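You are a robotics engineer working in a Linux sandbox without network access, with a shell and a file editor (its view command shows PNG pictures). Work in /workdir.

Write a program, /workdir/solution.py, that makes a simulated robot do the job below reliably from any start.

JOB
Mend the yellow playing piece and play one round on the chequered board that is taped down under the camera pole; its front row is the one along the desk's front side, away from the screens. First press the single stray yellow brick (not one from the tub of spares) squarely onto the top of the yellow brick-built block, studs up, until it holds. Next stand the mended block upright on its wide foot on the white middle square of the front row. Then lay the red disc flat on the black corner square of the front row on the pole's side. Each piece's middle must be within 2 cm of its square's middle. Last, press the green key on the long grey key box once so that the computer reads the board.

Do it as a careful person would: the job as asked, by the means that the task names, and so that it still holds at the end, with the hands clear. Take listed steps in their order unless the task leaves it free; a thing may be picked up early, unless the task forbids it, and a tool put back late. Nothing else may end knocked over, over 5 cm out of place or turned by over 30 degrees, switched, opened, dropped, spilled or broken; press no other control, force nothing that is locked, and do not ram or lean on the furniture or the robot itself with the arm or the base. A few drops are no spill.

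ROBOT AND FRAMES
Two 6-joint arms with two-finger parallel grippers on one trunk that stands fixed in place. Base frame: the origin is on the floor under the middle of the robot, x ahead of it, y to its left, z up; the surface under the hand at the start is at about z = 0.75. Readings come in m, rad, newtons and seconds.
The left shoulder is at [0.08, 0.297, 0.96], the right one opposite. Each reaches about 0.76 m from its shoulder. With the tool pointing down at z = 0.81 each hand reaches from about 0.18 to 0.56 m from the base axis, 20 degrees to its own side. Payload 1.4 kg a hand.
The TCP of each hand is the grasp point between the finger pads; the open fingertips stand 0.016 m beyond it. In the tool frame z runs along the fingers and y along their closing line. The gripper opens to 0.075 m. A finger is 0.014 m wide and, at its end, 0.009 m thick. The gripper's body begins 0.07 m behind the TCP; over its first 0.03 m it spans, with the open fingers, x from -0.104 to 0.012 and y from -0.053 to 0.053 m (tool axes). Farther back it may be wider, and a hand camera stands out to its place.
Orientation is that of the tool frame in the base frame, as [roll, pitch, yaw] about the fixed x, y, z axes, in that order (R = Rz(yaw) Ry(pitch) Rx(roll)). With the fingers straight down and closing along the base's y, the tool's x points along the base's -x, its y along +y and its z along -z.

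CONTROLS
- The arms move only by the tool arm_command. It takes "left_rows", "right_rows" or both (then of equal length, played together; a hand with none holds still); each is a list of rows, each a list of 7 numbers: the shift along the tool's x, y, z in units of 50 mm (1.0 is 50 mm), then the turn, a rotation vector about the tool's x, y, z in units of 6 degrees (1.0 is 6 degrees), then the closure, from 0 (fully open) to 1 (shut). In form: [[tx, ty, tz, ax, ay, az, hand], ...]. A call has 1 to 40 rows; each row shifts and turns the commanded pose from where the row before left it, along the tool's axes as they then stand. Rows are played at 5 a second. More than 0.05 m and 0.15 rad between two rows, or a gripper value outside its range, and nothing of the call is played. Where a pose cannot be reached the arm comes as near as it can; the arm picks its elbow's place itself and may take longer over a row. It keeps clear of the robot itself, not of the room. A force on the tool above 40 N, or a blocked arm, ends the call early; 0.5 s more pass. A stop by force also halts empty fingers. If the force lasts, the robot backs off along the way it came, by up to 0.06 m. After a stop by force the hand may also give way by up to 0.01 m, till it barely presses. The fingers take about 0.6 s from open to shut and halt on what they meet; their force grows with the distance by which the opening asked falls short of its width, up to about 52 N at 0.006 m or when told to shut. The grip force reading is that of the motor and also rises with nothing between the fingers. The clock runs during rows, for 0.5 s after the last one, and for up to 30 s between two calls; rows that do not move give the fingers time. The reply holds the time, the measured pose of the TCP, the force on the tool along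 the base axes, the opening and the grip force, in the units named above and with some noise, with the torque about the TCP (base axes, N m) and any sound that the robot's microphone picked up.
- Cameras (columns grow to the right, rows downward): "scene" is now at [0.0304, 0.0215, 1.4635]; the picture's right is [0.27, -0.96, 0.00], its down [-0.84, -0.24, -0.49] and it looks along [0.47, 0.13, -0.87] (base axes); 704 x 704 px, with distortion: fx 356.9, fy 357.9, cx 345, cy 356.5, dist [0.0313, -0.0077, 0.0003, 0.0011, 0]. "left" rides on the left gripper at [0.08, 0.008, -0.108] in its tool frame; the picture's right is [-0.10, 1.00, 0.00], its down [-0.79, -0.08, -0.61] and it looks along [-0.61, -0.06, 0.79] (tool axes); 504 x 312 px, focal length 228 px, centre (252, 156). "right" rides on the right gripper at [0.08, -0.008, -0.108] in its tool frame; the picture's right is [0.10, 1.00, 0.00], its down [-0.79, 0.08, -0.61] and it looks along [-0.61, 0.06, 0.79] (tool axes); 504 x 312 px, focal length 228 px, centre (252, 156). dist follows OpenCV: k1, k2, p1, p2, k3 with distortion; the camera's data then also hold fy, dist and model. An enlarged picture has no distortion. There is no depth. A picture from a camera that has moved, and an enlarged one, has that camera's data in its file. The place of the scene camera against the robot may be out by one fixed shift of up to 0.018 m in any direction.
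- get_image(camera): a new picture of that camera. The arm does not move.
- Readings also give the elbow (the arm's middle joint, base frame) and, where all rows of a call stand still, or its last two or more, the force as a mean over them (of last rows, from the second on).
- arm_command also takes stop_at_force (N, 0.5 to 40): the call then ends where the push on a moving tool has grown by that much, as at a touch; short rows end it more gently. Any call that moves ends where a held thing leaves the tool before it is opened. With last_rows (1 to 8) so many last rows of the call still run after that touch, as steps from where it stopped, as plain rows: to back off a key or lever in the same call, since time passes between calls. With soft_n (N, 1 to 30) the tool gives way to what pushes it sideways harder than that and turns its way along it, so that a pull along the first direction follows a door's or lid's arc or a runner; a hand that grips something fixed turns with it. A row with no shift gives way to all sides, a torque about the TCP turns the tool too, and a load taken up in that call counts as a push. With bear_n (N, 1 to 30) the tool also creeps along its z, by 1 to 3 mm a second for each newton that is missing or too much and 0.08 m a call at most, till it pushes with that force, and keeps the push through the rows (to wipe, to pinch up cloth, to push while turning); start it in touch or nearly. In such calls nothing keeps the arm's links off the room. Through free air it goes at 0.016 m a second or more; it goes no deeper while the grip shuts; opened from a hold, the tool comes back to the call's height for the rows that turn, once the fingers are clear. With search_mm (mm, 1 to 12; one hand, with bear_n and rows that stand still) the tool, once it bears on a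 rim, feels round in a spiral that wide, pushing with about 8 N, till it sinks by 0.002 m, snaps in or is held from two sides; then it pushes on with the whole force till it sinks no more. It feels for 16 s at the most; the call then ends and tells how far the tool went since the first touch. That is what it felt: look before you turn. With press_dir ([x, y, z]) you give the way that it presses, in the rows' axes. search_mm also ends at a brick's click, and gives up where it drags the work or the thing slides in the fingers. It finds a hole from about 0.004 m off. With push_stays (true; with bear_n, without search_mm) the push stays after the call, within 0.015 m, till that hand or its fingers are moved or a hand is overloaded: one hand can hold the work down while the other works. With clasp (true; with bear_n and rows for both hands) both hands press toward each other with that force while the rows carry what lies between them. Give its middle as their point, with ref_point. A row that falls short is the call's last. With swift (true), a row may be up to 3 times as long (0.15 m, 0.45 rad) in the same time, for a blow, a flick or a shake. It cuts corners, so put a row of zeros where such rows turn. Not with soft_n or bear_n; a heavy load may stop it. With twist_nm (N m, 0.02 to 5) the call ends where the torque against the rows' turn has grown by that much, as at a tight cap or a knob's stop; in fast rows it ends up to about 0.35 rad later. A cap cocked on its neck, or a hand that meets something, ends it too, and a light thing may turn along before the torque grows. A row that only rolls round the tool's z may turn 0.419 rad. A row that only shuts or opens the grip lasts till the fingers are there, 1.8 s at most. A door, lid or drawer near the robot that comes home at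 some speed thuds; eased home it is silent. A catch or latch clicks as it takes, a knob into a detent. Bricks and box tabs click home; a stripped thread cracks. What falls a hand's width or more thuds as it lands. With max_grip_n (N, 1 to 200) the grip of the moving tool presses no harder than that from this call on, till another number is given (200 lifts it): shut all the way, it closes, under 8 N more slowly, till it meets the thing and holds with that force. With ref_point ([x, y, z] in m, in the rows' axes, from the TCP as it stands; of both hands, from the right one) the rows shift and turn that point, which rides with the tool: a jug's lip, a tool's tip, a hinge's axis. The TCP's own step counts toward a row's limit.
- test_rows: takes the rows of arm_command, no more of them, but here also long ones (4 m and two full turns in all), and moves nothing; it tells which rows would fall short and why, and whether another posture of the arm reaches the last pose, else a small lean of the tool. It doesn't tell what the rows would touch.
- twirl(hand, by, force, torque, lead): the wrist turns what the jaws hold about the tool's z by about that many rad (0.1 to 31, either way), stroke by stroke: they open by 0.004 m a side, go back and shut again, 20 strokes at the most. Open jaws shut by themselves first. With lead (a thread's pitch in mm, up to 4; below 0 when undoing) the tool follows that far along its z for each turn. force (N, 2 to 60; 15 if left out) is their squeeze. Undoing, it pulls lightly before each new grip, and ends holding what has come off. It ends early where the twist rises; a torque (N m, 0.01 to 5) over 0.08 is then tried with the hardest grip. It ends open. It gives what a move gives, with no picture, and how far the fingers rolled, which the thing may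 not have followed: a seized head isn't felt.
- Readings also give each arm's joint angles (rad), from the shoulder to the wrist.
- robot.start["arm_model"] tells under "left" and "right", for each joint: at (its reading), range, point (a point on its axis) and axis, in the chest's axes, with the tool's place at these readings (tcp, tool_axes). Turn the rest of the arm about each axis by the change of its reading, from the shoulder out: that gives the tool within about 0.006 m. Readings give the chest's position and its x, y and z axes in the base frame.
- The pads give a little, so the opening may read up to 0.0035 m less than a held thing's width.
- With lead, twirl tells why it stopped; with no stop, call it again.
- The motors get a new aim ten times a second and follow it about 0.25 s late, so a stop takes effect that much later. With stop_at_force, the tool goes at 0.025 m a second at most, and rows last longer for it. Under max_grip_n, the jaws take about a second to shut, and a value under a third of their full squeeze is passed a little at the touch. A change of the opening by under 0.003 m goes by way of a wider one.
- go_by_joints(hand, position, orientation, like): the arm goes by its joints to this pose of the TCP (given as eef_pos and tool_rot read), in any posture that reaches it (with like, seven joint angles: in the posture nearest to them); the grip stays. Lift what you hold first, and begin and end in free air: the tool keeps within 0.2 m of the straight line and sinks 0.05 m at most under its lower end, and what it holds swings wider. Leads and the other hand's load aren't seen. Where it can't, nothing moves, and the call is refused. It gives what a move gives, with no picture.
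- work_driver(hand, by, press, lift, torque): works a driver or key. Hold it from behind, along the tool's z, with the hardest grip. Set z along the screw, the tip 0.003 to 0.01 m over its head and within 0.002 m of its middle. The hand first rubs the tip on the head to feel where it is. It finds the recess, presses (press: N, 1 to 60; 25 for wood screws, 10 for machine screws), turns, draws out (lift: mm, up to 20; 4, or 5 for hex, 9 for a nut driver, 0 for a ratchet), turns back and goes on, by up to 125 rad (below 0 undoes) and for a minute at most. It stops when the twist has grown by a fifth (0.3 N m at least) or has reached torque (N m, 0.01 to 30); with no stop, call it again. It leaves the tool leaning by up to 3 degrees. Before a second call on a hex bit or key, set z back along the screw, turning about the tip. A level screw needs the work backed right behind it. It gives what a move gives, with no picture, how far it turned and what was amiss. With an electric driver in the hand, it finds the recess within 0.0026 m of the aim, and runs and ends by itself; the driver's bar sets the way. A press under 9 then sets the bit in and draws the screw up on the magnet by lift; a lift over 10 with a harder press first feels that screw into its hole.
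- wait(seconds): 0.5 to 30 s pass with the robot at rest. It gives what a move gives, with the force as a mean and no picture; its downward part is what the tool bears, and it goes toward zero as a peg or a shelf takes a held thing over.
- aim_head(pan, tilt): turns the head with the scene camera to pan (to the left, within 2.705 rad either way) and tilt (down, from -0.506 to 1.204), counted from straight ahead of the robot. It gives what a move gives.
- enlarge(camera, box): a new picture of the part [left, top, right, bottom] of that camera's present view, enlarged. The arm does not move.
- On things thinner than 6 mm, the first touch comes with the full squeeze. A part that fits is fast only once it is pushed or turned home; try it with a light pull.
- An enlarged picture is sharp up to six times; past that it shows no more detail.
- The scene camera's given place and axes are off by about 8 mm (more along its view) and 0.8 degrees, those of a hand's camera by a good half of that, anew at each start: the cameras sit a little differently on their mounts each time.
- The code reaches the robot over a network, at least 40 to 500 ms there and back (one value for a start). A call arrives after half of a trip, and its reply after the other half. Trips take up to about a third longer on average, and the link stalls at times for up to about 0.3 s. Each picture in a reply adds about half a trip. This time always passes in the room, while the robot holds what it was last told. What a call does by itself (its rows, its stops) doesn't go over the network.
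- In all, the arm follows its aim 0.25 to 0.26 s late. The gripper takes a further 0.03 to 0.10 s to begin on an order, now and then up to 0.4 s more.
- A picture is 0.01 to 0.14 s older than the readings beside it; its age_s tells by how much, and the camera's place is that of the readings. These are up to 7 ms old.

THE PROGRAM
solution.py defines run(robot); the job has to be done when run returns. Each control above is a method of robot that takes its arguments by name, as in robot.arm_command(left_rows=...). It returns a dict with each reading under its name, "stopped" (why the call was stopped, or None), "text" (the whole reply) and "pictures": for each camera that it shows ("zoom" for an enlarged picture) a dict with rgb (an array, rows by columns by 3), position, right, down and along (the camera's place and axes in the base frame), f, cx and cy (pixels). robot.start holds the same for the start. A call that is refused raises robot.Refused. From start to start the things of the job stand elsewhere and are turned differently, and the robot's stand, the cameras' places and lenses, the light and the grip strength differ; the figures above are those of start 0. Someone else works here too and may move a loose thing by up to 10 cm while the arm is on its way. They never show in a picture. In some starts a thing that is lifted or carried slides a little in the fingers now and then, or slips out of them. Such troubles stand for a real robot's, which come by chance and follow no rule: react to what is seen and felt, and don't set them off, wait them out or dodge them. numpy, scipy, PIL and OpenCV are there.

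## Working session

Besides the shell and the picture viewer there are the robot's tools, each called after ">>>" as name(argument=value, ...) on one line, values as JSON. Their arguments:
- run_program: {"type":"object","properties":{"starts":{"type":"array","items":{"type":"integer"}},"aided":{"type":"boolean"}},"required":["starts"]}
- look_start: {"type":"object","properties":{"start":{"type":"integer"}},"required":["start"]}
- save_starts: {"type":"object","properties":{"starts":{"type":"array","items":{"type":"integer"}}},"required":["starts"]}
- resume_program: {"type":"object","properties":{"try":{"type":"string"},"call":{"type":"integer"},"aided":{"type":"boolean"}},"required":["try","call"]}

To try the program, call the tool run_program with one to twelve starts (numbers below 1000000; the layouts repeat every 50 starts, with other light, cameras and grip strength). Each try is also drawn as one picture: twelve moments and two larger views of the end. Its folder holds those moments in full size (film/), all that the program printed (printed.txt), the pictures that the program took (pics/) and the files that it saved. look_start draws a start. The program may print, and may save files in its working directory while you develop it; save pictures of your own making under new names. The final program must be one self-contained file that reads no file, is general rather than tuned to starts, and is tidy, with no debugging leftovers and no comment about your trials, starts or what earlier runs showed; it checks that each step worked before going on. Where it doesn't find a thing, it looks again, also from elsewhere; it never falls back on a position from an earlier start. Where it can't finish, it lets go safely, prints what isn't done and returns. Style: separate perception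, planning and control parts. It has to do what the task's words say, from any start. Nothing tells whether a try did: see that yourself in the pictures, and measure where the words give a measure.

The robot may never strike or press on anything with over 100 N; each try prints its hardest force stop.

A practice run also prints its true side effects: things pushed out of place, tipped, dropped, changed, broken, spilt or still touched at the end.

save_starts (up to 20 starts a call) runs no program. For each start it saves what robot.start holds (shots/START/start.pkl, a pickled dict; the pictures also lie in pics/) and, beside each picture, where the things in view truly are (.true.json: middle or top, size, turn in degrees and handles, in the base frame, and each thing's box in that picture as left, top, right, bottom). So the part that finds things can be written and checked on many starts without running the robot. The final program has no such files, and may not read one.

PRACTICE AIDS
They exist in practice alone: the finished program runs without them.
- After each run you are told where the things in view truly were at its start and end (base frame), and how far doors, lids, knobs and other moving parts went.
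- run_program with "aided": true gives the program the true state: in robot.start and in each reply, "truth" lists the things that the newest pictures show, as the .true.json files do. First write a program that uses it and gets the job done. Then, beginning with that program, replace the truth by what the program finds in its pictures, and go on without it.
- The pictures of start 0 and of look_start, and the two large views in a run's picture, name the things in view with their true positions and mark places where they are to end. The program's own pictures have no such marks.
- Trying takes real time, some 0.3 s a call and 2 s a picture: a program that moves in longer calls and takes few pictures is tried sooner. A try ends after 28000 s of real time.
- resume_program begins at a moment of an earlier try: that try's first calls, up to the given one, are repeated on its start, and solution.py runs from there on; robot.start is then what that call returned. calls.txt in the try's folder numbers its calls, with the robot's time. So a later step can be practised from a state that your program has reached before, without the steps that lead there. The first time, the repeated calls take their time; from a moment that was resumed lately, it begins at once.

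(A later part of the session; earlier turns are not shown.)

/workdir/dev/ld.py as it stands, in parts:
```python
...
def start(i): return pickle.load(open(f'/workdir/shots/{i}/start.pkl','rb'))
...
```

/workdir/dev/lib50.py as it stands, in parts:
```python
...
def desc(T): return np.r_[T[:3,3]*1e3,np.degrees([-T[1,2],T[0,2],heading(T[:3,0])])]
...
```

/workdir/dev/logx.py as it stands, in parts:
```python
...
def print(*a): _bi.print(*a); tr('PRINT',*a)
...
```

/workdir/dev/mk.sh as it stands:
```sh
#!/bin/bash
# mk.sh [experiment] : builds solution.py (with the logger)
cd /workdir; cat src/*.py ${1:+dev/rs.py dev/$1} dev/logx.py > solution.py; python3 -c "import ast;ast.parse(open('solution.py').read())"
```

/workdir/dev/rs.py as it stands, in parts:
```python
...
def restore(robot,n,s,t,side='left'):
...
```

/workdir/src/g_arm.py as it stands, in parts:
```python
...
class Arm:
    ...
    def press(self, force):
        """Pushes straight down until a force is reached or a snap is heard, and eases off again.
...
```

View /workdir/dev/m1.png

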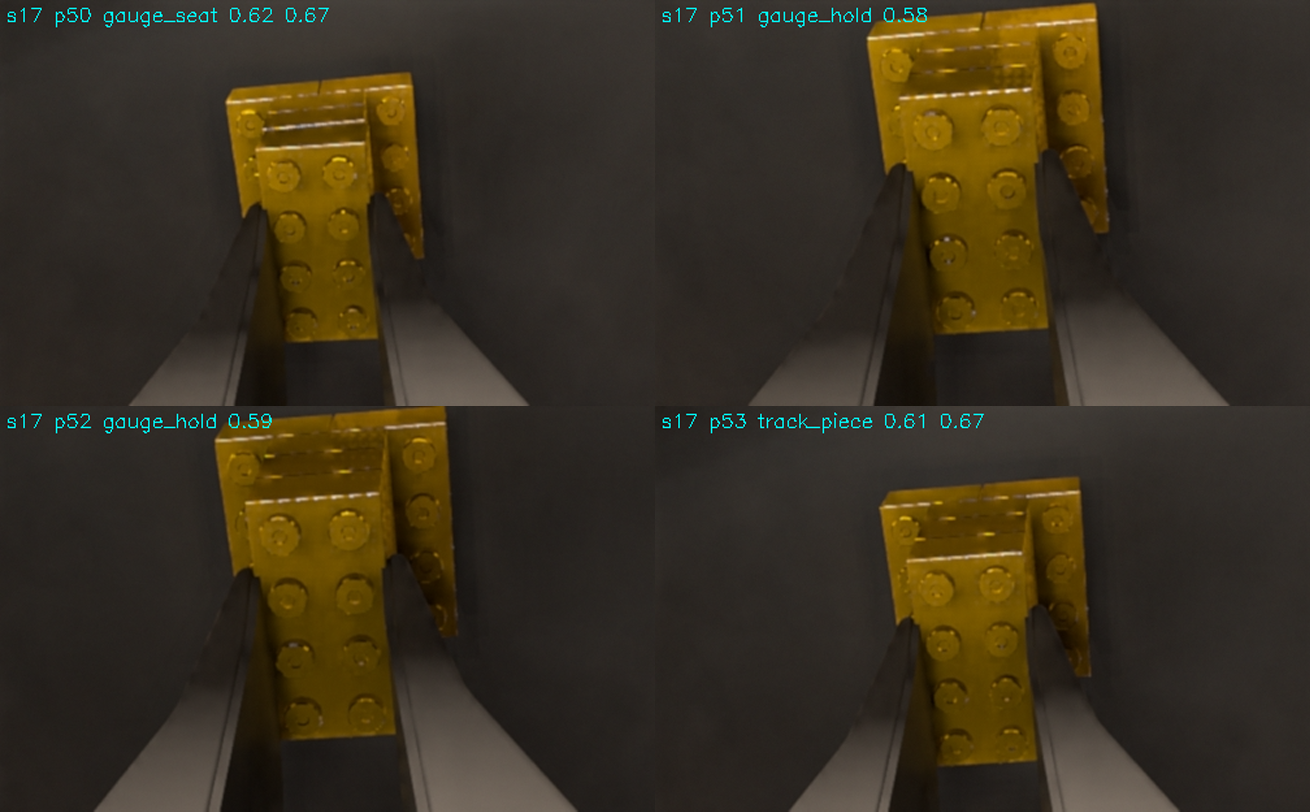

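```bash
cd /workdir; cat dev/xf.py; for r in 033_start52 033_start55; do grep -n "pop" -A14 runs/$r/trace.txt | cut -c1-140; tail -4 runs/$r/trace.txt | cut -c1-160; done; grep -n "snap, pop" -A25 runs/061_start24/trace.txt | cut -c1-140
```

```text
_SC={}
_run0=run
def run(robot):
    k=np.r_[robot.start['left_eef_pos'],robot.start['right_eef_pos']]
    name=min(_TABLE,key=lambda n:np.linalg.norm(k-_TABLE[n])); print('SCENARIO',name); _SC['todo']=name.split('@')[0].split('+')
    _run0(robot)
def _take(prefix):
    for s in _SC['todo']:
        if s.startswith(prefix): _SC['todo'].remove(s); print('INJECT',s); return s
_holds=Mender.holds
def holds(self):
    if _take('hang'):
        self.arm.rise(13*MM,step=5*MM); raise Setback('injected')
    return _holds(self)
Mender.holds=holds
_seat=Mender.seat_brick
def seat_brick(self):
    _seat(self)
    if _take('loose'):
        self.carrier.release(); raise Setback('injected')
Mender.seat_brick=seat_brick
_co=Carrier.carry_over
def carry_over(self,goal,obstacles,height=CARRY_HEIGHT):
    s=_take('slip'+self.piece.name[:2])
    if not s:
        s=_take('tip'+self.piece.name[:2])
        if not s: return _co(self,goal,obstacles,height)
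        # drop it tipped by so many degrees about the tool's y
        a=float(s[5:]); self.arm.move(self.arm.command@turn(Y*a*DEG)); self.arm.set_opening(self.grasp.width+20*MM); self.arm.rise(20*MM); self.arm.closure=1.0
        raise Setback('injected')
    _SC['slip']=(self.arm,float(s[6:])/100,self.grasp.width); return _co(self,goal,obstacles,height)
Carrier.carry_over=carry_over
_act0=Link.act
def act(self,control,**k):
    if 'slip' not in _SC: return _act0(self,control,**k)
    arm,share,w=_SC.pop('slip'); key=arm.side+'_rows'; rows=k[key]; n=int(share*(len(rows)-2)); rows=rows[:n+2]
    for r in rows[n:]: r[6]=1-(w+10*MM)/FULL_OPENING
    k[key]=rows; r=dict(_act0(self,control,**k)); r['stopped']='injected slip'; _act0(self,'arm_command',**{key:[[0]*6+[rows[-1][6]]]}); return r
Link.act=act
_ap=Mender.approach
def approach(self,obstacles):
    _ap(self,obstacles)
    s=_take('heap')
    if s:   # heapX,Y,Z,YAW: let the brick go so far off its seat
        x,y,z,a=map(float,s[4:].split(','))
        self.arm.move(self.carrier.tool_for(self.block@self.seat@shift(np.array([x,y,12])*MM)@turn(Z*a*DEG)))
        self.arm.run_in(self.carrier.tool_for(self.block@self.seat@shift(np.array([x,y,z])*MM)@turn(Z*a*DEG)))
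        self.carrier.release(); raise Setback('injected')
Mender.approach=approach
_wo=Job.work_on
def work_on(self,piece):
    if piece is MENDED and 'stop' in _SC['todo']: self.key_pressed=True; raise Setback('stop after mending')
    return _wo(self,piece)
Job.work_on=work_on
MOST_STEPS=8
def _off(pose,s):
    x,y,a=map(float,s[4:].split(','))
    return shift(np.array([x,y,0])*MM)@turned_about(pose,Z*a*DEG,pose[:3,3])
_wo2=Job.work_on
def work_on(self,piece):
    for p in ([BRICK,BLOCK] if piece is BRICK else [piece]):
        s=p in self.layout.pieces and _take('mv'+p.name[:2])
        if s: self.layout.pieces[p]=_off(self.layout.pieces[p],s)
    return _wo2(self,piece)
Job.work_on=work_on
_pu=Carrier.pick_up
def pick_up(self,pose,refuge=None):
    s=_take('lt'+self.piece.name[:2])
    return _pu(self,_off(pose,s) if s else pose,refuge)
Carrier.pick_up=pick_up
MOST_STEPS=12
118:  m106 l press<press t210 [312.7  47.  796.1] F15.4 op30.4  snap, pop 
119-LOADED w32 F15.4/1.1 corr [0.2 0.2 0.  0.  0.  0.3] SNAP
120- p39 gauge_seat edges BRICK 0.64 [315.1  50.6 774.7   2.2  -1.1 134.1]
121- p39 gauge_seat e179 o0.93 up1.0 BLOCK 0.74 [313.2  51.8 748.9   5.5  -0.5 136.3]
122-gauge_seat [-0.5  0.5  1.3  1.9  2.7 -2. ]
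123-  m108 l press_home<mend t213 [311.7  45.8 797.4] F2.5 op30.4   
124-  m109 l rise<holds t216 [308.5  48.3 809.7] F-1.9 op30.4   
125- p40 gauge_hold edges BRICK 0.66 [309.   51.  790.2   3.6   2.4 136.5]
126- p40 gauge_hold BRICK NONE ['0.67', '0.50', '0.54']
127-gauge_hold [  0.9   0.1 -19.7   0.    3.1  90. ]
128- p41 track_piece e192 o0.93 up1.0 BLOCK 0.78 [308.5  53.5 761.9   5.5   0.2 136.4]
129- p41 track_piece e188 o0.93 up1.0 BLOCK 0.78 [308.5  53.5 762.    5.5   0.2 136.4]
130-  m112 l run_in<set_down t220 [313.2  46.7 803.6] F2.0 op30.4   
131-  m113 l sink<touch_down t222 [312.   46.5 798. ] F2.6 op30.4   
132-  m114 l sink<touch_down t224 [312.2  46.3 797.8] F3.1 op30.4   
 p82 find_pieces e47 o0.86 up1.0 DISC 0.84 [531.8  35.5 764.2  -0.    0.    0. ]
explain_fits mended block [535.9 102.2 753.   -0.    0.  150.1]; disc [539.6  36.1 753.   -0.   -0.    0. ]
PRINT All steps are done.
cpu 48
70:  m63 l press<press t90 [438.5  -3.2 797.3] F13.1 op14.3  snap, pop 
71-LOADED w16 F13.1/0.4 corr [-0.5  0.2  0.   0.   0.  -0.3] SNAP
72- p28 gauge_seat edges BRICK 0.65 [437.9  -3.9 777.   -1.3  -0.8  46.4]
73- p28 gauge_seat e191 o0.91 up1.0 BLOCK 0.68 [437.9  -3.8 749.1  -0.1   0.   46.5]
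74-gauge_seat [ 1.1 -0.3  1.3 -1.4  0.3 -0.1]
75-  m65 l press_home<mend t93 [440.5  -2.8 801.1] F2.6 op14.3   
76-  m66 l rise<holds t96 [438.3  -0.4 809.7] F-2.4 op14.3   
77- p29 gauge_hold edges BRICK 0.67 [437.3  -1.1 788.4   0.2   0.   46.8]
78- p29 gauge_hold BRICK NONE []
79-gauge_hold [   1.6   -0.4  -21.3   -0.    -0.9 -180. ]
80- p30 track_piece e200 o0.92 up1.0 BLOCK 0.71 [437.9   0.2 761.3   1.7  -0.3  46.7]
81- p30 track_piece e197 o0.92 up1.0 BLOCK 0.71 [437.9   0.3 761.4   1.7  -0.3  46.7]
82-  m69 l run_in<set_down t99 [440.4  -4.3 810.4] F1.6 op14.3   
83-  m70 l run_in<set_down t101 [439.2  -3.1 807.6] F0.9 op14.3   
84-  m71 l sink<touch_down t103 [439.9  -3.8 803.8] F1.8 op14.3   
 p73 find_pieces e59 o0.92 up1.0 DISC 0.84 [561.4  40.8 764.1   0.   -0.   -0. ]
explain_fits mended block [570.4 108.1 753.   -0.    0.   76.1]; disc [569.7  41.5 753.   -0.    0.   -0. ]
PRINT All steps are done.
cpu 34
666:  m528 l press<press_home t795 [435.1 254.9 796.4] F22.5 op14.7  snap, pop 
667-  m529 l press<press_home t798 [437.9 256.  800.6] F3.4 op14.7   
668- p199 gauge_hold edges BRICK 0.79 [444.8 259.2 781.7  -0.   -2.9  28. ]
669-gauge_hold [ -3.9   0.1 -20.    0.   29.1  -0. ]
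670-  m531 l rise<holds t801 [437.  254.9 811.6] F-2.7 op14.7   
671- p200 gauge_hold edges BRICK 0.80 [443.3 257.9 792.8   0.   -2.2  27.6]
672-gauge_hold [ -4.2   0.1 -19.6   0.   29.1  -0. ]
673- p201 track_piece e243 o0.93 up1.0 BLOCK 0.78 [445.1 258.  763.8  -0.3  -2.8  27.8]
674- p201 track_piece e245 o0.93 up1.0 BLOCK 0.78 [445.1 258.  763.8  -0.3  -2.8  27.8]
675-  m534 l descend<run_in t804 [438.  256.7 805.6] F2.1 op14.7   
676-  m535 l sink<touch_down t806 [438.2 256.4 804.4] F1.9 op14.7   
677-  m536 l sink<touch_down t807 [438.2 256.6 803.8] F2.2 op14.7   
678-  m537 l sink<touch_down t808 [438.3 256.4 802.5] F2.0 op14.7   
679-  m538 l sink<touch_down t810 [437.3 256.3 801.3] F1.8 op14.7   
680-  m539 l sink<touch_down t811 [437.3 256.4 801.1] F2.6 op14.7   
681-  m540 l sink<touch_down t812 [437.7 256.3 800.8] F2.8 op14.7   
682-  m541 l sink<touch_down t814 [438.5 256.3 800.9] F3.0 op14.7   
683-  m542 l sink<touch_down t815 [438.8 256.4 800.4] F4.6 op14.7   
684-  m543 l sink<touch_down t816 [439.  256.5 800.8] F1.8 op14.7   
685-  m544 l set_opening<let_go t818 [438.5 256.4 800.7] F1.1 op23.2   
686-  m545 l rise<release t820 [437.9 255.9 859.2] F-3.4 op23.2   
687-  m546 l travel<park t825 [261.8 379.  966.8] F-1.9 op23.2   
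688- p203 find_pieces BRICK NONE ['0.52', '0.49', '0.54', '0.53']
689- p203 find_pieces e119 o0.82 up1.0 BLOCK 0.65 [442.6 255.6 759.9   0.    0.   28.3]
690- p203 find_pieces e248 o0.91 up1.0 MENDED 0.71 [446.9 258.2 752.3   0.    0.   27.9]
691- p204 find_pieces e71 o0.95 up1.0 DISC 0.91 [260.  -80.1 759.2   0.   -0.   -0. ]
```

```bash
cd /workdir; cat dev/rs.py dev/x60.py; sed -n 150,162p runs/063_start17/calls.txt; sed -n 60,68p runs/063_start24/calls.txt
```

```text
# resume helper: restore(robot, run, start, time) -> link, arm, log pics
def restore(robot,n,s,t,side='left'):
    import pickle,glob,types
    D=pickle.load(open(glob.glob('/workdir/runs/%03d_start%s'%(n,s))[0]+'/log.pkl','rb'))
    class R:
        start=D['start']
        def __getattr__(self,k): return getattr(robot,k)
    link=Link(R()); arm=Arm(link,side)
    for l in D['log']:
        if l['kind']=='move' and l['r']['time']<=t+0.01 and side+'_rows' in l['args']:
            for row in l['args'][side+'_rows']:
                arm.command=arm.command@frame(rotation(np.array(row[3:6])*ROW_TURN),np.array(row[:3])*ROW_SHIFT); arm.closure=row[6]
    link.act('wait',seconds=0.5)
    return link,arm,[l for l in D['log'] if l['kind']=='pic']
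def run(robot):
    link,arm,P=restore(robot,61,24,62.3)
    arm.free_force=1.5
    def truth(tag):
        v=arm.camera.look(np.array([0.457,0.235,0.772]),0.06)
        T=robot.enlarge(camera='left',box=[150,30,350,200])['truth']
        print(tag,'push %.1f'%arm.push,desc(arm.pose),link.readings.get('heard'))
        for t in T:
            if t['name'] in('middle brick','top brick','block','foot brick','lower brick'): print('    ',{k:v for k,v in t.items() if k not in('box','size')})
    truth('start')
    for force in (6,10,13,15):
        torques = arm.jacobian.T @ np.r_[-Z * (force - arm.push), 0, 0, 0]
        arm.move(displaced(arm.command, arm.jacobian @ (torques / JOINT_STIFFNESS)), step=10 * MM)
        truth(force)
150 273.9 s arm_command
151 274.2 s enlarge
152 276.8 s arm_command
153 277.2 s enlarge
154 279.5 s arm_command
155 281.4 s arm_command
156 281.8 s enlarge
157 284.9 s arm_command
158 285.3 s enlarge
159 286.7 s enlarge
160 289.9 s arm_command
161 291.3 s arm_command
162 292.8 s arm_command
60 94.3 s enlarge
61 96.6 s arm_command
62 96.8 s enlarge
63 99.3 s arm_command
64 101.4 s arm_command
65 101.6 s enlarge
66 104.0 s arm_command
67 104.2 s enlarge
68 104.7 s enlarge
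```

```bash
cd /workdir; cat > dev/x61.py <<'E'
def run(robot):
    s,t=(17,281.4) if robot.start['time']>200 else (24,101.4)
    link,arm,P=restore(robot,63,s,t)
    arm.free_force=1.5
    def truth(tag):
        T=robot.enlarge(camera='left',box=[150,30,350,200])['truth']
        print(tag,'push %.1f'%arm.push,desc(arm.pose),link.readings.get('heard'))
        for t in T:
            if 'brick' in t['name'] or 'block' in t['name']: print('    ',{k:v for k,v in t.items() if k not in('box','size')})
    truth('start')
    for force in (14,16,17):
        arm.press(force)
        truth(force)
E
dev/mk.sh x61.py
```

```text
(no output)
```

>>> resume_program(try="063_start17", call=155, aided=true)

```text
start 17: the program ran to its end; ended at 292 s after 11 calls; force stops 0; side effects: block/cap is still touched; picture: runs/064_start17/film.png
truly, at the start (base frame, m): middle brick middle [0.236, 0.126, 0.774], turned 166.0 degrees; block middle [0.238, 0.134, 0.755], turned 166.0 degrees; front centre square top [0.529, 0.113, 0.753], turned -90.0 degrees; disc middle [0.354, -0.123, 0.753], turned 170.0 degrees; front right square top [0.529, 0.055, 0.753], turned -90.0 degrees; read key middle [0.549, -0.194, 0.782], slid to -0.0 (shut 0.0, open 0.002); top brick middle [0.32, 0.18, 0.755], turned -90.0 degrees; lower brick middle [0.236, 0.126, 0.764], turned 166.0 degrees; foot brick middle [0.234, 0.118, 0.755], turned 166.0 degrees; hint key middle [0.549, -0.228, 0.781], slid to -0.0 (shut 0.0, open 0.002); new key middle [0.549, -0.262, 0.781], slid to -0.0 (shut 0.0, open 0.002); key box middle [0.545, -0.27, 0.765], turned -90.0 degrees; save key middle [0.549, -0.296, 0.781], slid to -0.0 (shut 0.0, open 0.002); camera shutter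 middle [0.573, 0.091, 1.225], slid to 0.022 (shut 0.0, open 0.022); level dial middle [0.547, -0.34, 0.788], turned to 0.0 degrees (shut 0.0, open 70.0); white wire middle [0.55, 0.451, 0.754]
truly, at the end (base frame, m): middle brick middle [0.232, 0.126, 0.774], turned 166.0 degrees; block middle [0.234, 0.134, 0.755], turned 166.0 degrees; front centre square top [0.529, 0.113, 0.753], turned -90.0 degrees; disc middle [0.354, -0.123, 0.753], turned 170.0 degrees; front right square top [0.529, 0.055, 0.753], turned -90.0 degrees; read key middle [0.549, -0.194, 0.782], slid to -0.0 (shut 0.0, open 0.002); top brick middle [0.232, 0.126, 0.783], turned -14.0 degrees; lower brick middle [0.232, 0.126, 0.764], turned 166.0 degrees; foot brick middle [0.23, 0.119, 0.755], turned 166.0 degrees; level dial middle [0.547, -0.34, 0.788], turned to 0.0 degrees (shut 0.0, open 70.0); save key middle [0.549, -0.296, 0.781], slid to -0.0 (shut 0.0, open 0.002); new key middle [0.549, -0.262, 0.781], slid to -0.0 (shut 0.0, open 0.002); key box middle [0.545, -0.27, 0.765], turned -90.0 degrees; hint key middle [0.549, -0.228, 0.781], slid to -0.0 (shut 0.0, open 0.002); piece tray middle [0.575, -0.485, 0.761], turned -90.0 degrees
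truly, parts that move: read key slides from 0 (shut) to 2 (open) mm: -0 at the start, -0 to -0 on the way, -0 at the end; hint key slides from 0 (shut) to 2 (open) mm: -0 at the start, -0 to -0 on the way, -0 at the end; new key slides from 0 (shut) to 2 (open) mm: -0 at the start, -0 to -0 on the way, -0 at the end; save key slides from 0 (shut) to 2 (open) mm: -0 at the start, -0 to -0 on the way, -0 at the end; camera shutter slides from 0 (shut) to 22 (open) mm: 22 at the start, 22 to 22 on the way, 22 at the end; level dial turns from 0 (shut) to 70 (open) degrees: 0 at the start, 0 to 0 on the way, 0 at the end
235.3 123.3 799.9  -2.3 -11.  164. ] None
     {'name': 'middle brick', 'centre': [0.233, 0.126, 0.774], 'yaw': 166.0, 'tilt': 2, 'foot_top_z': [0.768, 0.779]}
     {'name': 'block', 'centre': [0.235, 0.135, 0.755], 'yaw': 166.0, 'tilt': 2, 'foot_top_z': [0.75, 0.76]}
     {'name': 'top brick', 'centre': [0.234, 0.126, 0.783], 'yaw': -14.0, 'tilt': 3, 'foot_top_z': [0.778, 0.789]}
     {'name': 'lower brick', 'centre': [0.233, 0.127, 0.764], 'yaw': 166.0, 'tilt': 2, 'foot_top_z': [0.759, 0.769]}
     {'name': 'foot brick', 'centre': [0.231, 0.119, 0.754], 'yaw': 166.0, 'tilt': 1, 'foot_top_z': [0.749, 0.76]}
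14 push 1.5 [234.5 123.  799.8  -2.2 -11.1 164.1] None
     {'name': 'middle brick', 'centre': [0.233, 0.126, 0.774], 'yaw': 166.0, 'tilt': 2, 'foot_top_z': [0.768, 0.779]}
     {'name': 'block', 'centre': [0.235, 0.135, 0.755], 'yaw': 166.0, 'tilt': 2, 'foot_top_z': [0.75, 0.76]}
     {'name': 'top brick', 'centre': [0.233, 0.126, 0.783], 'yaw': -14.0, 'tilt': 3, 'foot_top_z': [0.778, 0.789]}
     {'name': 'lower brick', 'centre': [0.233, 0.126, 0.764], 'yaw': 166.0, 'tilt': 2, 'foot_top_z': [0.759, 0.769]}
     {'name': 'foot brick', 'centre': [0.231, 0.119, 0.755], 'yaw': 166.0, 'tilt': 1, 'foot_top_z': [0.749, 0.76]}
16 push 1.1 [234.4 123.2 799.7  -2.3 -11.2 164. ] None
     {'name': 'middle brick', 'centre': [0.232, 0.126, 0.774], 'yaw': 166.0, 'tilt': 2, 'foot_top_z': [0.769, 0.779]}
     {'name': 'block', 'centre': [0.234, 0.134, 0.755], 'yaw': 166.0, 'tilt': 2, 'foot_top_z': [0.75, 0.76]}
     {'name': 'top brick', 'centre': [0.233, 0.126, 0.784], 'yaw': -14.0, 'tilt': 3, 'foot_top_z': [0.778, 0.789]}
     {'name': 'lower brick', 'centre': [0.232, 0.126, 0.764], 'yaw': 166.0, 'tilt': 2, 'foot_top_z': [0.759, 0.77]}
     {'name': 'foot brick', 'centre': [0.23, 0.119, 0.755], 'yaw': 166.0, 'tilt': 1, 'foot_top_z': [0.749, 0.76]}
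17 push 1.4 [233.8 122.8 799.9  -2.3 -11.3 164. ] None
     {'name': 'middle brick', 'centre': [0.232, 0.126, 0.774], 'yaw': 166.0, 'tilt': 2, 'foot_top_z': [0.768, 0.779]}
     {'name': 'block', 'centre': [0.234, 0.134, 0.755], 'yaw': 166.0, 'tilt': 1, 'foot_top_z': [0.75, 0.76]}
     {'name': 'top brick', 'centre': [0.232, 0.126, 0.783], 'yaw': -14.0, 'tilt': 3, 'foot_top_z': [0.778, 0.789]}
     {'name': 'lower brick', 'centre': [0.232, 0.126, 0.764], 'yaw': 166.0, 'tilt': 2, 'foot_top_z': [0.759, 0.769]}
     {'name': 'foot brick', 'centre': [0.23, 0.119, 0.755], 'yaw': 166.0, 'tilt': 1, 'foot_top_z': [0.749, 0.76]}
```

>>> resume_program(try="063_start24", call=64, aided=true)

```text
start 24: the program ran to its end; ended at 118 s after 11 calls; force stops 0; side effects: block/middle is still touched; block/cap is still touched; picture: runs/065_start24/film.png
truly, at the start (base frame, m): middle brick middle [0.451, 0.239, 0.774], turned -158.0 degrees; block middle [0.448, 0.247, 0.755], turned -158.0 degrees; front centre square top [0.666, -0.012, 0.753], turned -135.0 degrees; disc middle [0.267, -0.077, 0.753], turned -61.0 degrees; front right square top [0.625, -0.053, 0.753], turned -135.0 degrees; read key middle [0.463, -0.242, 0.782], slid to -0.0 (shut 0.0, open 0.002); hint key middle [0.439, -0.266, 0.781], slid to -0.0 (shut 0.0, open 0.002); new key middle [0.415, -0.291, 0.781], slid to -0.0 (shut 0.0, open 0.002); save key middle [0.391, -0.315, 0.781], slid to -0.0 (shut 0.0, open 0.002); key box middle [0.407, -0.293, 0.765], turned -135.0 degrees; level dial middle [0.359, -0.344, 0.788], turned to 0.0 degrees (shut 0.0, open 70.0); lower brick middle [0.451, 0.239, 0.764], turned -158.0 degrees; camera lead middle [0.589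, -0.343, 1.079]; foot brick middle [0.454, 0.232, 0.755], turned -158.0 degrees; piece tray middle [0.276, -0.467, 0.761], turned -135.0 degrees; top brick middle [0.566, 0.184, 0.755], turned -135.0 degrees
truly, at the end (base frame, m): middle brick middle [0.453, 0.237, 0.774], turned -159.0 degrees; block middle [0.45, 0.245, 0.755], turned -159.0 degrees; front centre square top [0.666, -0.012, 0.753], turned -135.0 degrees; disc middle [0.267, -0.077, 0.753], turned -61.0 degrees; front right square top [0.625, -0.053, 0.753], turned -135.0 degrees; read key middle [0.463, -0.242, 0.782], slid to -0.0 (shut 0.0, open 0.002); top brick middle [0.454, 0.231, 0.783], turned -160.0 degrees; lower brick middle [0.453, 0.237, 0.764], turned -159.0 degrees; level dial middle [0.359, -0.344, 0.788], turned to 0.0 degrees (shut 0.0, open 70.0); piece tray middle [0.276, -0.467, 0.761], turned -135.0 degrees; save key middle [0.391, -0.315, 0.781], slid to -0.0 (shut 0.0, open 0.002); new key middle [0.415, -0.291, 0.781], slid to -0.0 (shut 0.0, open 0.002); key box middle [0.407, -0.293, 0.765], turned -135.0 degrees; hint key middle [0.439, -0.266, 0.781], slid to -0.0 (shut 0.0, open 0.002); spare brick middle [0.439, -0.526, 0.759], turned -45.0 degrees; spare brick middle [0.455, -0.51, 0.759], turned -40.0 degrees
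truly, parts that move: read key slides from 0 (shut) to 2 (open) mm: -0 at the start, -0 to -0 on the way, -0 at the end; hint key slides from 0 (shut) to 2 (open) mm: -0 at the start, -0 to -0 on the way, -0 at the end; new key slides from 0 (shut) to 2 (open) mm: -0 at the start, -0 to -0 on the way, -0 at the end; save key slides from 0 (shut) to 2 (open) mm: -0 at the start, -0 to -0 on the way, -0 at the end; level dial turns from 0 (shut) to 70 (open) degrees: 0 at the start, 0 to 0 on the way, 0 at the end
759, 0.769]}
     {'name': 'foot brick', 'centre': [0.454, 0.231, 0.755], 'yaw': -158.0, 'tilt': 0, 'foot_top_z': [0.75, 0.759]}
     {'name': 'spare brick', 'centre': [0.424, -0.541, 0.759], 'yaw': -48.0, 'tilt': 0, 'foot_top_z': [0.754, 0.764]}
14 push 1.8 [452.3 234.8 798.6  23.3  11.1 107.4] None
     {'name': 'middle brick', 'centre': [0.452, 0.238, 0.774], 'yaw': -158.0, 'tilt': 1, 'foot_top_z': [0.769, 0.779]}
     {'name': 'block', 'centre': [0.448, 0.245, 0.755], 'yaw': -158.0, 'tilt': 1, 'foot_top_z': [0.75, 0.76]}
     {'name': 'top brick', 'centre': [0.453, 0.232, 0.783], 'yaw': -160.0, 'tilt': 1, 'foot_top_z': [0.778, 0.788]}
     {'name': 'lower brick', 'centre': [0.451, 0.238, 0.764], 'yaw': -158.0, 'tilt': 1, 'foot_top_z': [0.759, 0.769]}
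     {'name': 'foot brick', 'centre': [0.454, 0.231, 0.755], 'yaw': -158.0, 'tilt': 0, 'foot_top_z': [0.75, 0.759]}
     {'name': 'spare brick', 'centre': [0.424, -0.541, 0.759], 'yaw': -48.0, 'tilt': 0, 'foot_top_z': [0.754, 0.764]}
16 push 1.3 [453.  234.7 798.6  23.2  11.2 107.4] None
     {'name': 'middle brick', 'centre': [0.452, 0.237, 0.774], 'yaw': -158.0, 'tilt': 1, 'foot_top_z': [0.769, 0.779]}
     {'name': 'block', 'centre': [0.449, 0.245, 0.755], 'yaw': -158.0, 'tilt': 0, 'foot_top_z': [0.75, 0.76]}
     {'name': 'top brick', 'centre': [0.453, 0.231, 0.783], 'yaw': -160.0, 'tilt': 1, 'foot_top_z': [0.778, 0.788]}
     {'name': 'lower brick', 'centre': [0.452, 0.237, 0.764], 'yaw': -158.0, 'tilt': 1, 'foot_top_z': [0.759, 0.769]}
     {'name': 'foot brick', 'centre': [0.455, 0.23, 0.754], 'yaw': -158.0, 'tilt': 0, 'foot_top_z': [0.75, 0.759]}
     {'name': 'spare brick', 'centre': [0.424, -0.541, 0.759], 'yaw': -48.0, 'tilt': 0, 'foot_top_z': [0.754, 0.764]}
17 push 1.0 [453.4 233.8 798.6  23.3  11.  107.3] None
     {'name': 'middle brick', 'centre': [0.453, 0.237, 0.774], 'yaw': -159.0, 'tilt': 1, 'foot_top_z': [0.769, 0.779]}
     {'name': 'block', 'centre': [0.45, 0.245, 0.755], 'yaw': -159.0, 'tilt': 0, 'foot_top_z': [0.75, 0.76]}
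     {'name': 'top brick', 'centre': [0.454, 0.231, 0.783], 'yaw': -160.0, 'tilt': 1, 'foot_top_z': [0.778, 0.788]}
     {'name': 'lower brick', 'centre': [0.453, 0.237, 0.764], 'yaw': -159.0, 'tilt': 0, 'foot_top_z': [0.759, 0.769]}
     {'name': 'foot brick', 'centre': [0.455, 0.23, 0.755], 'yaw': -159.0, 'tilt': 0, 'foot_top_z': [0.75, 0.759]}
     {'name': 'spare brick', 'centre': [0.424, -0.541, 0.759], 'yaw': -48.0, 'tilt': 0, 'foot_top_z': [0.754, 0.764]}
```

```bash
cd /workdir; cat runs/064_start17/trace.txt | cut -c1-170 | head -24; echo; cat runs/065_start24/trace.txt | cut -c1-170 | head -40
```

```text
calibrate_mount [  79.5    9.6 -110.6]
PRINT start push 2.0 [235.3 123.3 799.9  -2.3 -11.  164. ] None
PRINT      {'name': 'middle brick', 'centre': [0.233, 0.126, 0.774], 'yaw': 166.0, 'tilt': 2, 'foot_top_z': [0.768, 0.779]}
PRINT      {'name': 'block', 'centre': [0.235, 0.135, 0.755], 'yaw': 166.0, 'tilt': 2, 'foot_top_z': [0.75, 0.76]}
PRINT      {'name': 'top brick', 'centre': [0.234, 0.126, 0.783], 'yaw': -14.0, 'tilt': 3, 'foot_top_z': [0.778, 0.789]}
PRINT      {'name': 'lower brick', 'centre': [0.233, 0.127, 0.764], 'yaw': 166.0, 'tilt': 2, 'foot_top_z': [0.759, 0.769]}
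PRINT      {'name': 'foot brick', 'centre': [0.231, 0.119, 0.754], 'yaw': 166.0, 'tilt': 1, 'foot_top_z': [0.749, 0.76]}
  m2 l press<run t281 [236.6 122.8 798.3] F14.5 op14.4   
  m3 l press<run t283 [234.5 123.  799.8] F3.0 op14.4   
PRINT 14 push 1.5 [234.5 123.  799.8  -2.2 -11.1 164.1] None
PRINT      {'name': 'middle brick', 'centre': [0.233, 0.126, 0.774], 'yaw': 166.0, 'tilt': 2, 'foot_top_z': [0.768, 0.779]}
PRINT      {'name': 'block', 'centre': [0.235, 0.135, 0.755], 'yaw': 166.0, 'tilt': 2, 'foot_top_z': [0.75, 0.76]}
PRINT      {'name': 'top brick', 'centre': [0.233, 0.126, 0.783], 'yaw': -14.0, 'tilt': 3, 'foot_top_z': [0.778, 0.789]}
PRINT      {'name': 'lower brick', 'centre': [0.233, 0.126, 0.764], 'yaw': 166.0, 'tilt': 2, 'foot_top_z': [0.759, 0.769]}
PRINT      {'name': 'foot brick', 'centre': [0.231, 0.119, 0.755], 'yaw': 166.0, 'tilt': 1, 'foot_top_z': [0.749, 0.76]}
  m4 l press<run t285 [236.4 123.1 797.8] F17.3 op14.4   
  m5 l press<run t287 [234.4 123.2 799.7] F2.6 op14.4   
PRINT 16 push 1.1 [234.4 123.2 799.7  -2.3 -11.2 164. ] None
PRINT      {'name': 'middle brick', 'centre': [0.232, 0.126, 0.774], 'yaw': 166.0, 'tilt': 2, 'foot_top_z': [0.769, 0.779]}
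PRINT      {'name': 'block', 'centre': [0.234, 0.134, 0.755], 'yaw': 166.0, 'tilt': 2, 'foot_top_z': [0.75, 0.76]}
PRINT      {'name': 'top brick', 'centre': [0.233, 0.126, 0.784], 'yaw': -14.0, 'tilt': 3, 'foot_top_z': [0.778, 0.789]}
PRINT      {'name': 'lower brick', 'centre': [0.232, 0.126, 0.764], 'yaw': 166.0, 'tilt': 2, 'foot_top_z': [0.759, 0.77]}
PRINT      {'name': 'foot brick', 'centre': [0.23, 0.119, 0.755], 'yaw': 166.0, 'tilt': 1, 'foot_top_z': [0.749, 0.76]}
  m6 l press<run t290 [236.1 123.2 797.8] F18.6 op14.4   

calibrate_mount [  83.3    8.4 -108.2]
PRINT start push 1.5 [451.6 234.9 798.7  23.2  10.9 107.6] None
PRINT      {'name': 'middle brick', 'centre': [0.451, 0.238, 0.774], 'yaw': -158.0, 'tilt': 1, 'foot_top_z': [0.769, 0.779]}
PRINT      {'name': 'block', 'centre': [0.448, 0.246, 0.755], 'yaw': -158.0, 'tilt': 0, 'foot_top_z': [0.75, 0.76]}
PRINT      {'name': 'top brick', 'centre': [0.452, 0.232, 0.783], 'yaw': -160.0, 'tilt': 1, 'foot_top_z': [0.778, 0.788]}
PRINT      {'name': 'lower brick', 'centre': [0.451, 0.238, 0.764], 'yaw': -158.0, 'tilt': 1, 'foot_top_z': [0.759, 0.769]}
PRINT      {'name': 'foot brick', 'centre': [0.454, 0.231, 0.755], 'yaw': -158.0, 'tilt': 0, 'foot_top_z': [0.75, 0.759]}
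PRINT      {'name': 'spare brick', 'centre': [0.424, -0.541, 0.759], 'yaw': -48.0, 'tilt': 0, 'foot_top_z': [0.754, 0.764]}
  m2 l press<run t105 [450.4 235.9 795.2] F15.9 op30.5   
  m3 l press<run t107 [452.3 234.8 798.6] F3.3 op30.5   
PRINT 14 push 1.8 [452.3 234.8 798.6  23.3  11.1 107.4] None
PRINT      {'name': 'middle brick', 'centre': [0.452, 0.238, 0.774], 'yaw': -158.0, 'tilt': 1, 'foot_top_z': [0.769, 0.779]}
PRINT      {'name': 'block', 'centre': [0.448, 0.245, 0.755], 'yaw': -158.0, 'tilt': 1, 'foot_top_z': [0.75, 0.76]}
PRINT      {'name': 'top brick', 'centre': [0.453, 0.232, 0.783], 'yaw': -160.0, 'tilt': 1, 'foot_top_z': [0.778, 0.788]}
PRINT      {'name': 'lower brick', 'centre': [0.451, 0.238, 0.764], 'yaw': -158.0, 'tilt': 1, 'foot_top_z': [0.759, 0.769]}
PRINT      {'name': 'foot brick', 'centre': [0.454, 0.231, 0.755], 'yaw': -158.0, 'tilt': 0, 'foot_top_z': [0.75, 0.759]}
PRINT      {'name': 'spare brick', 'centre': [0.424, -0.541, 0.759], 'yaw': -48.0, 'tilt': 0, 'foot_top_z': [0.754, 0.764]}
  m4 l press<run t110 [451.  235.4 794.7] F17.6 op30.5   
  m5 l press<run t112 [453.  234.7 798.6] F2.8 op30.5   
PRINT 16 push 1.3 [453.  234.7 798.6  23.2  11.2 107.4] None
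PRINT      {'name': 'middle brick', 'centre': [0.452, 0.237, 0.774], 'yaw': -158.0, 'tilt': 1, 'foot_top_z': [0.769, 0.779]}
PRINT      {'name': 'block', 'centre': [0.449, 0.245, 0.755], 'yaw': -158.0, 'tilt': 0, 'foot_top_z': [0.75, 0.76]}
PRINT      {'name': 'top brick', 'centre': [0.453, 0.231, 0.783], 'yaw': -160.0, 'tilt': 1, 'foot_top_z': [0.778, 0.788]}
PRINT      {'name': 'lower brick', 'centre': [0.452, 0.237, 0.764], 'yaw': -158.0, 'tilt': 1, 'foot_top_z': [0.759, 0.769]}
PRINT      {'name': 'foot brick', 'centre': [0.455, 0.23, 0.754], 'yaw': -158.0, 'tilt': 0, 'foot_top_z': [0.75, 0.759]}
PRINT      {'name': 'spare brick', 'centre': [0.424, -0.541, 0.759], 'yaw': -48.0, 'tilt': 0, 'foot_top_z': [0.754, 0.764]}
  m6 l press<run t115 [451.3 235.4 794.3] F19.1 op30.5   
  m7 l press<run t117 [453.4 233.8 798.6] F2.5 op30.5   
PRINT 17 push 1.0 [453.4 233.8 798.6  23.3  11.  107.3] None
PRINT      {'name': 'middle brick', 'centre': [0.453, 0.237, 0.774], 'yaw': -159.0, 'tilt': 1, 'foot_top_z': [0.769, 0.779]}
PRINT      {'name': 'block', 'centre': [0.45, 0.245, 0.755], 'yaw': -159.0, 'tilt': 0, 'foot_top_z': [0.75, 0.76]}
PRINT      {'name': 'top brick', 'centre': [0.454, 0.231, 0.783], 'yaw': -160.0, 'tilt': 1, 'foot_top_z': [0.778, 0.788]}
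PRINT      {'name': 'lower brick', 'centre': [0.453, 0.237, 0.764], 'yaw': -159.0, 'tilt': 0, 'foot_top_z': [0.759, 0.769]}
PRINT      {'name': 'foot brick', 'centre': [0.455, 0.23, 0.755], 'yaw': -159.0, 'tilt': 0, 'foot_top_z': [0.75, 0.759]}
PRINT      {'name': 'spare brick', 'centre': [0.424, -0.541, 0.759], 'yaw': -48.0, 'tilt': 0, 'foot_top_z': [0.754, 0.764]}
cpu 1
```

```bash
cd /workdir; python3 dev/t71.py > /tmp/t71.txt; grep " 63:" /tmp/t71.txt; python3 - <<'E'
import re
R=[l.split() for l in open('/tmp/t71.txt')]
R=[r for r in R if r[9]=='k0']
for a,b in ((-9,0),(0,1),(1,2),(2,3),(3,4),(4,5),(5,9)):
    s=[r for r in R if a<=float(r[1])<b]; print(a,b,len(s),sum(r[-1]!='SNAP' for r in s))
E
cat dev/sub.py; grep -n "heard\|\.holds\|set_down" src/*.py
```

```text
low 1.6 mid 4.3 lean 23 op 30 63:24 k0 F15.4 --------
low 3.4 mid 5.7 lean 19 op 31 63:11 k0 F16.0 SNAP
low 4.0 mid 5.3 lean -11 op 14 63:13 k0 F14.9 SNAP
low 4.1 mid 5.9 lean 16 op 30 63:42 k0 F14.4 SNAP
low 4.2 mid 6.4 lean 19 op 30 63:5 k0 F15.8 SNAP
low 4.2 mid 4.6 lean 3 op 30 63:1 k0 F14.5 SNAP
low 4.4 mid 4.9 lean 4 op 31 63:36 k0 F14.4 SNAP
low 4.5 mid 6.8 lean 20 op 14 63:41 k0 F14.8 --------
low 4.6 mid 5.9 lean -11 op 14 63:17 k0 F14.2 SNAP
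low 4.6 mid 7.5 lean 24 op 14 63:6 k0 F15.1 SNAP
low 5.6 mid 7.3 lean 14 op 14 63:7 k0 F16.4 SNAP
low 5.6 mid 7.9 lean 19 op 30 63:32 k0 F15.4 SNAP
-9 0 1 1
0 1 0 0
1 2 3 2
2 3 6 0
3 4 22 4
4 5 40 6
5 9 21 2
def sub(f,a,b):
    f='/workdir/'+f; s=open(f).read(); assert s.count(a)==1,(f,a[:60],s.count(a)); open(f,'w').write(s.replace(a,b))
def between(f,a,b,new):
    f='/workdir/'+f; s=open(f).read(); assert s.count(a)==1,(f,a,s.count(a)); i=s.index(a); j=s.index(b,i+1) if b else len(s); open(f,'w').write(s[:i]+new+s[j:])
src/g_arm.py:37:    def heard(self, sound):
src/g_arm.py:38:        return sound in self.readings.get("heard", "")
src/g_arm.py:226:        """Pushes straight down until a force is reached or a snap is heard, and eases off again.
src/g_arm.py:234:            if self.link.heard("snap"):
src/g_arm.py:242:            if self.link.heard("click"):
src/h_job.py:92:    def set_down(self, goal, doubt=0.0):
src/h_job.py:109:            self.set_down(self.refuge, BLOCK.height + 5 * MM)
src/h_job.py:186:        self.carrier.set_down(standing)
src/h_job.py:194:            if self.holds():
src/h_job.py:305:        carrier.set_down(goal, 20 * MM)
src/h_job.py:326:        if not mender.holds():
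src/h_job.py:343:        carrier.set_down(board @ on_board)
```

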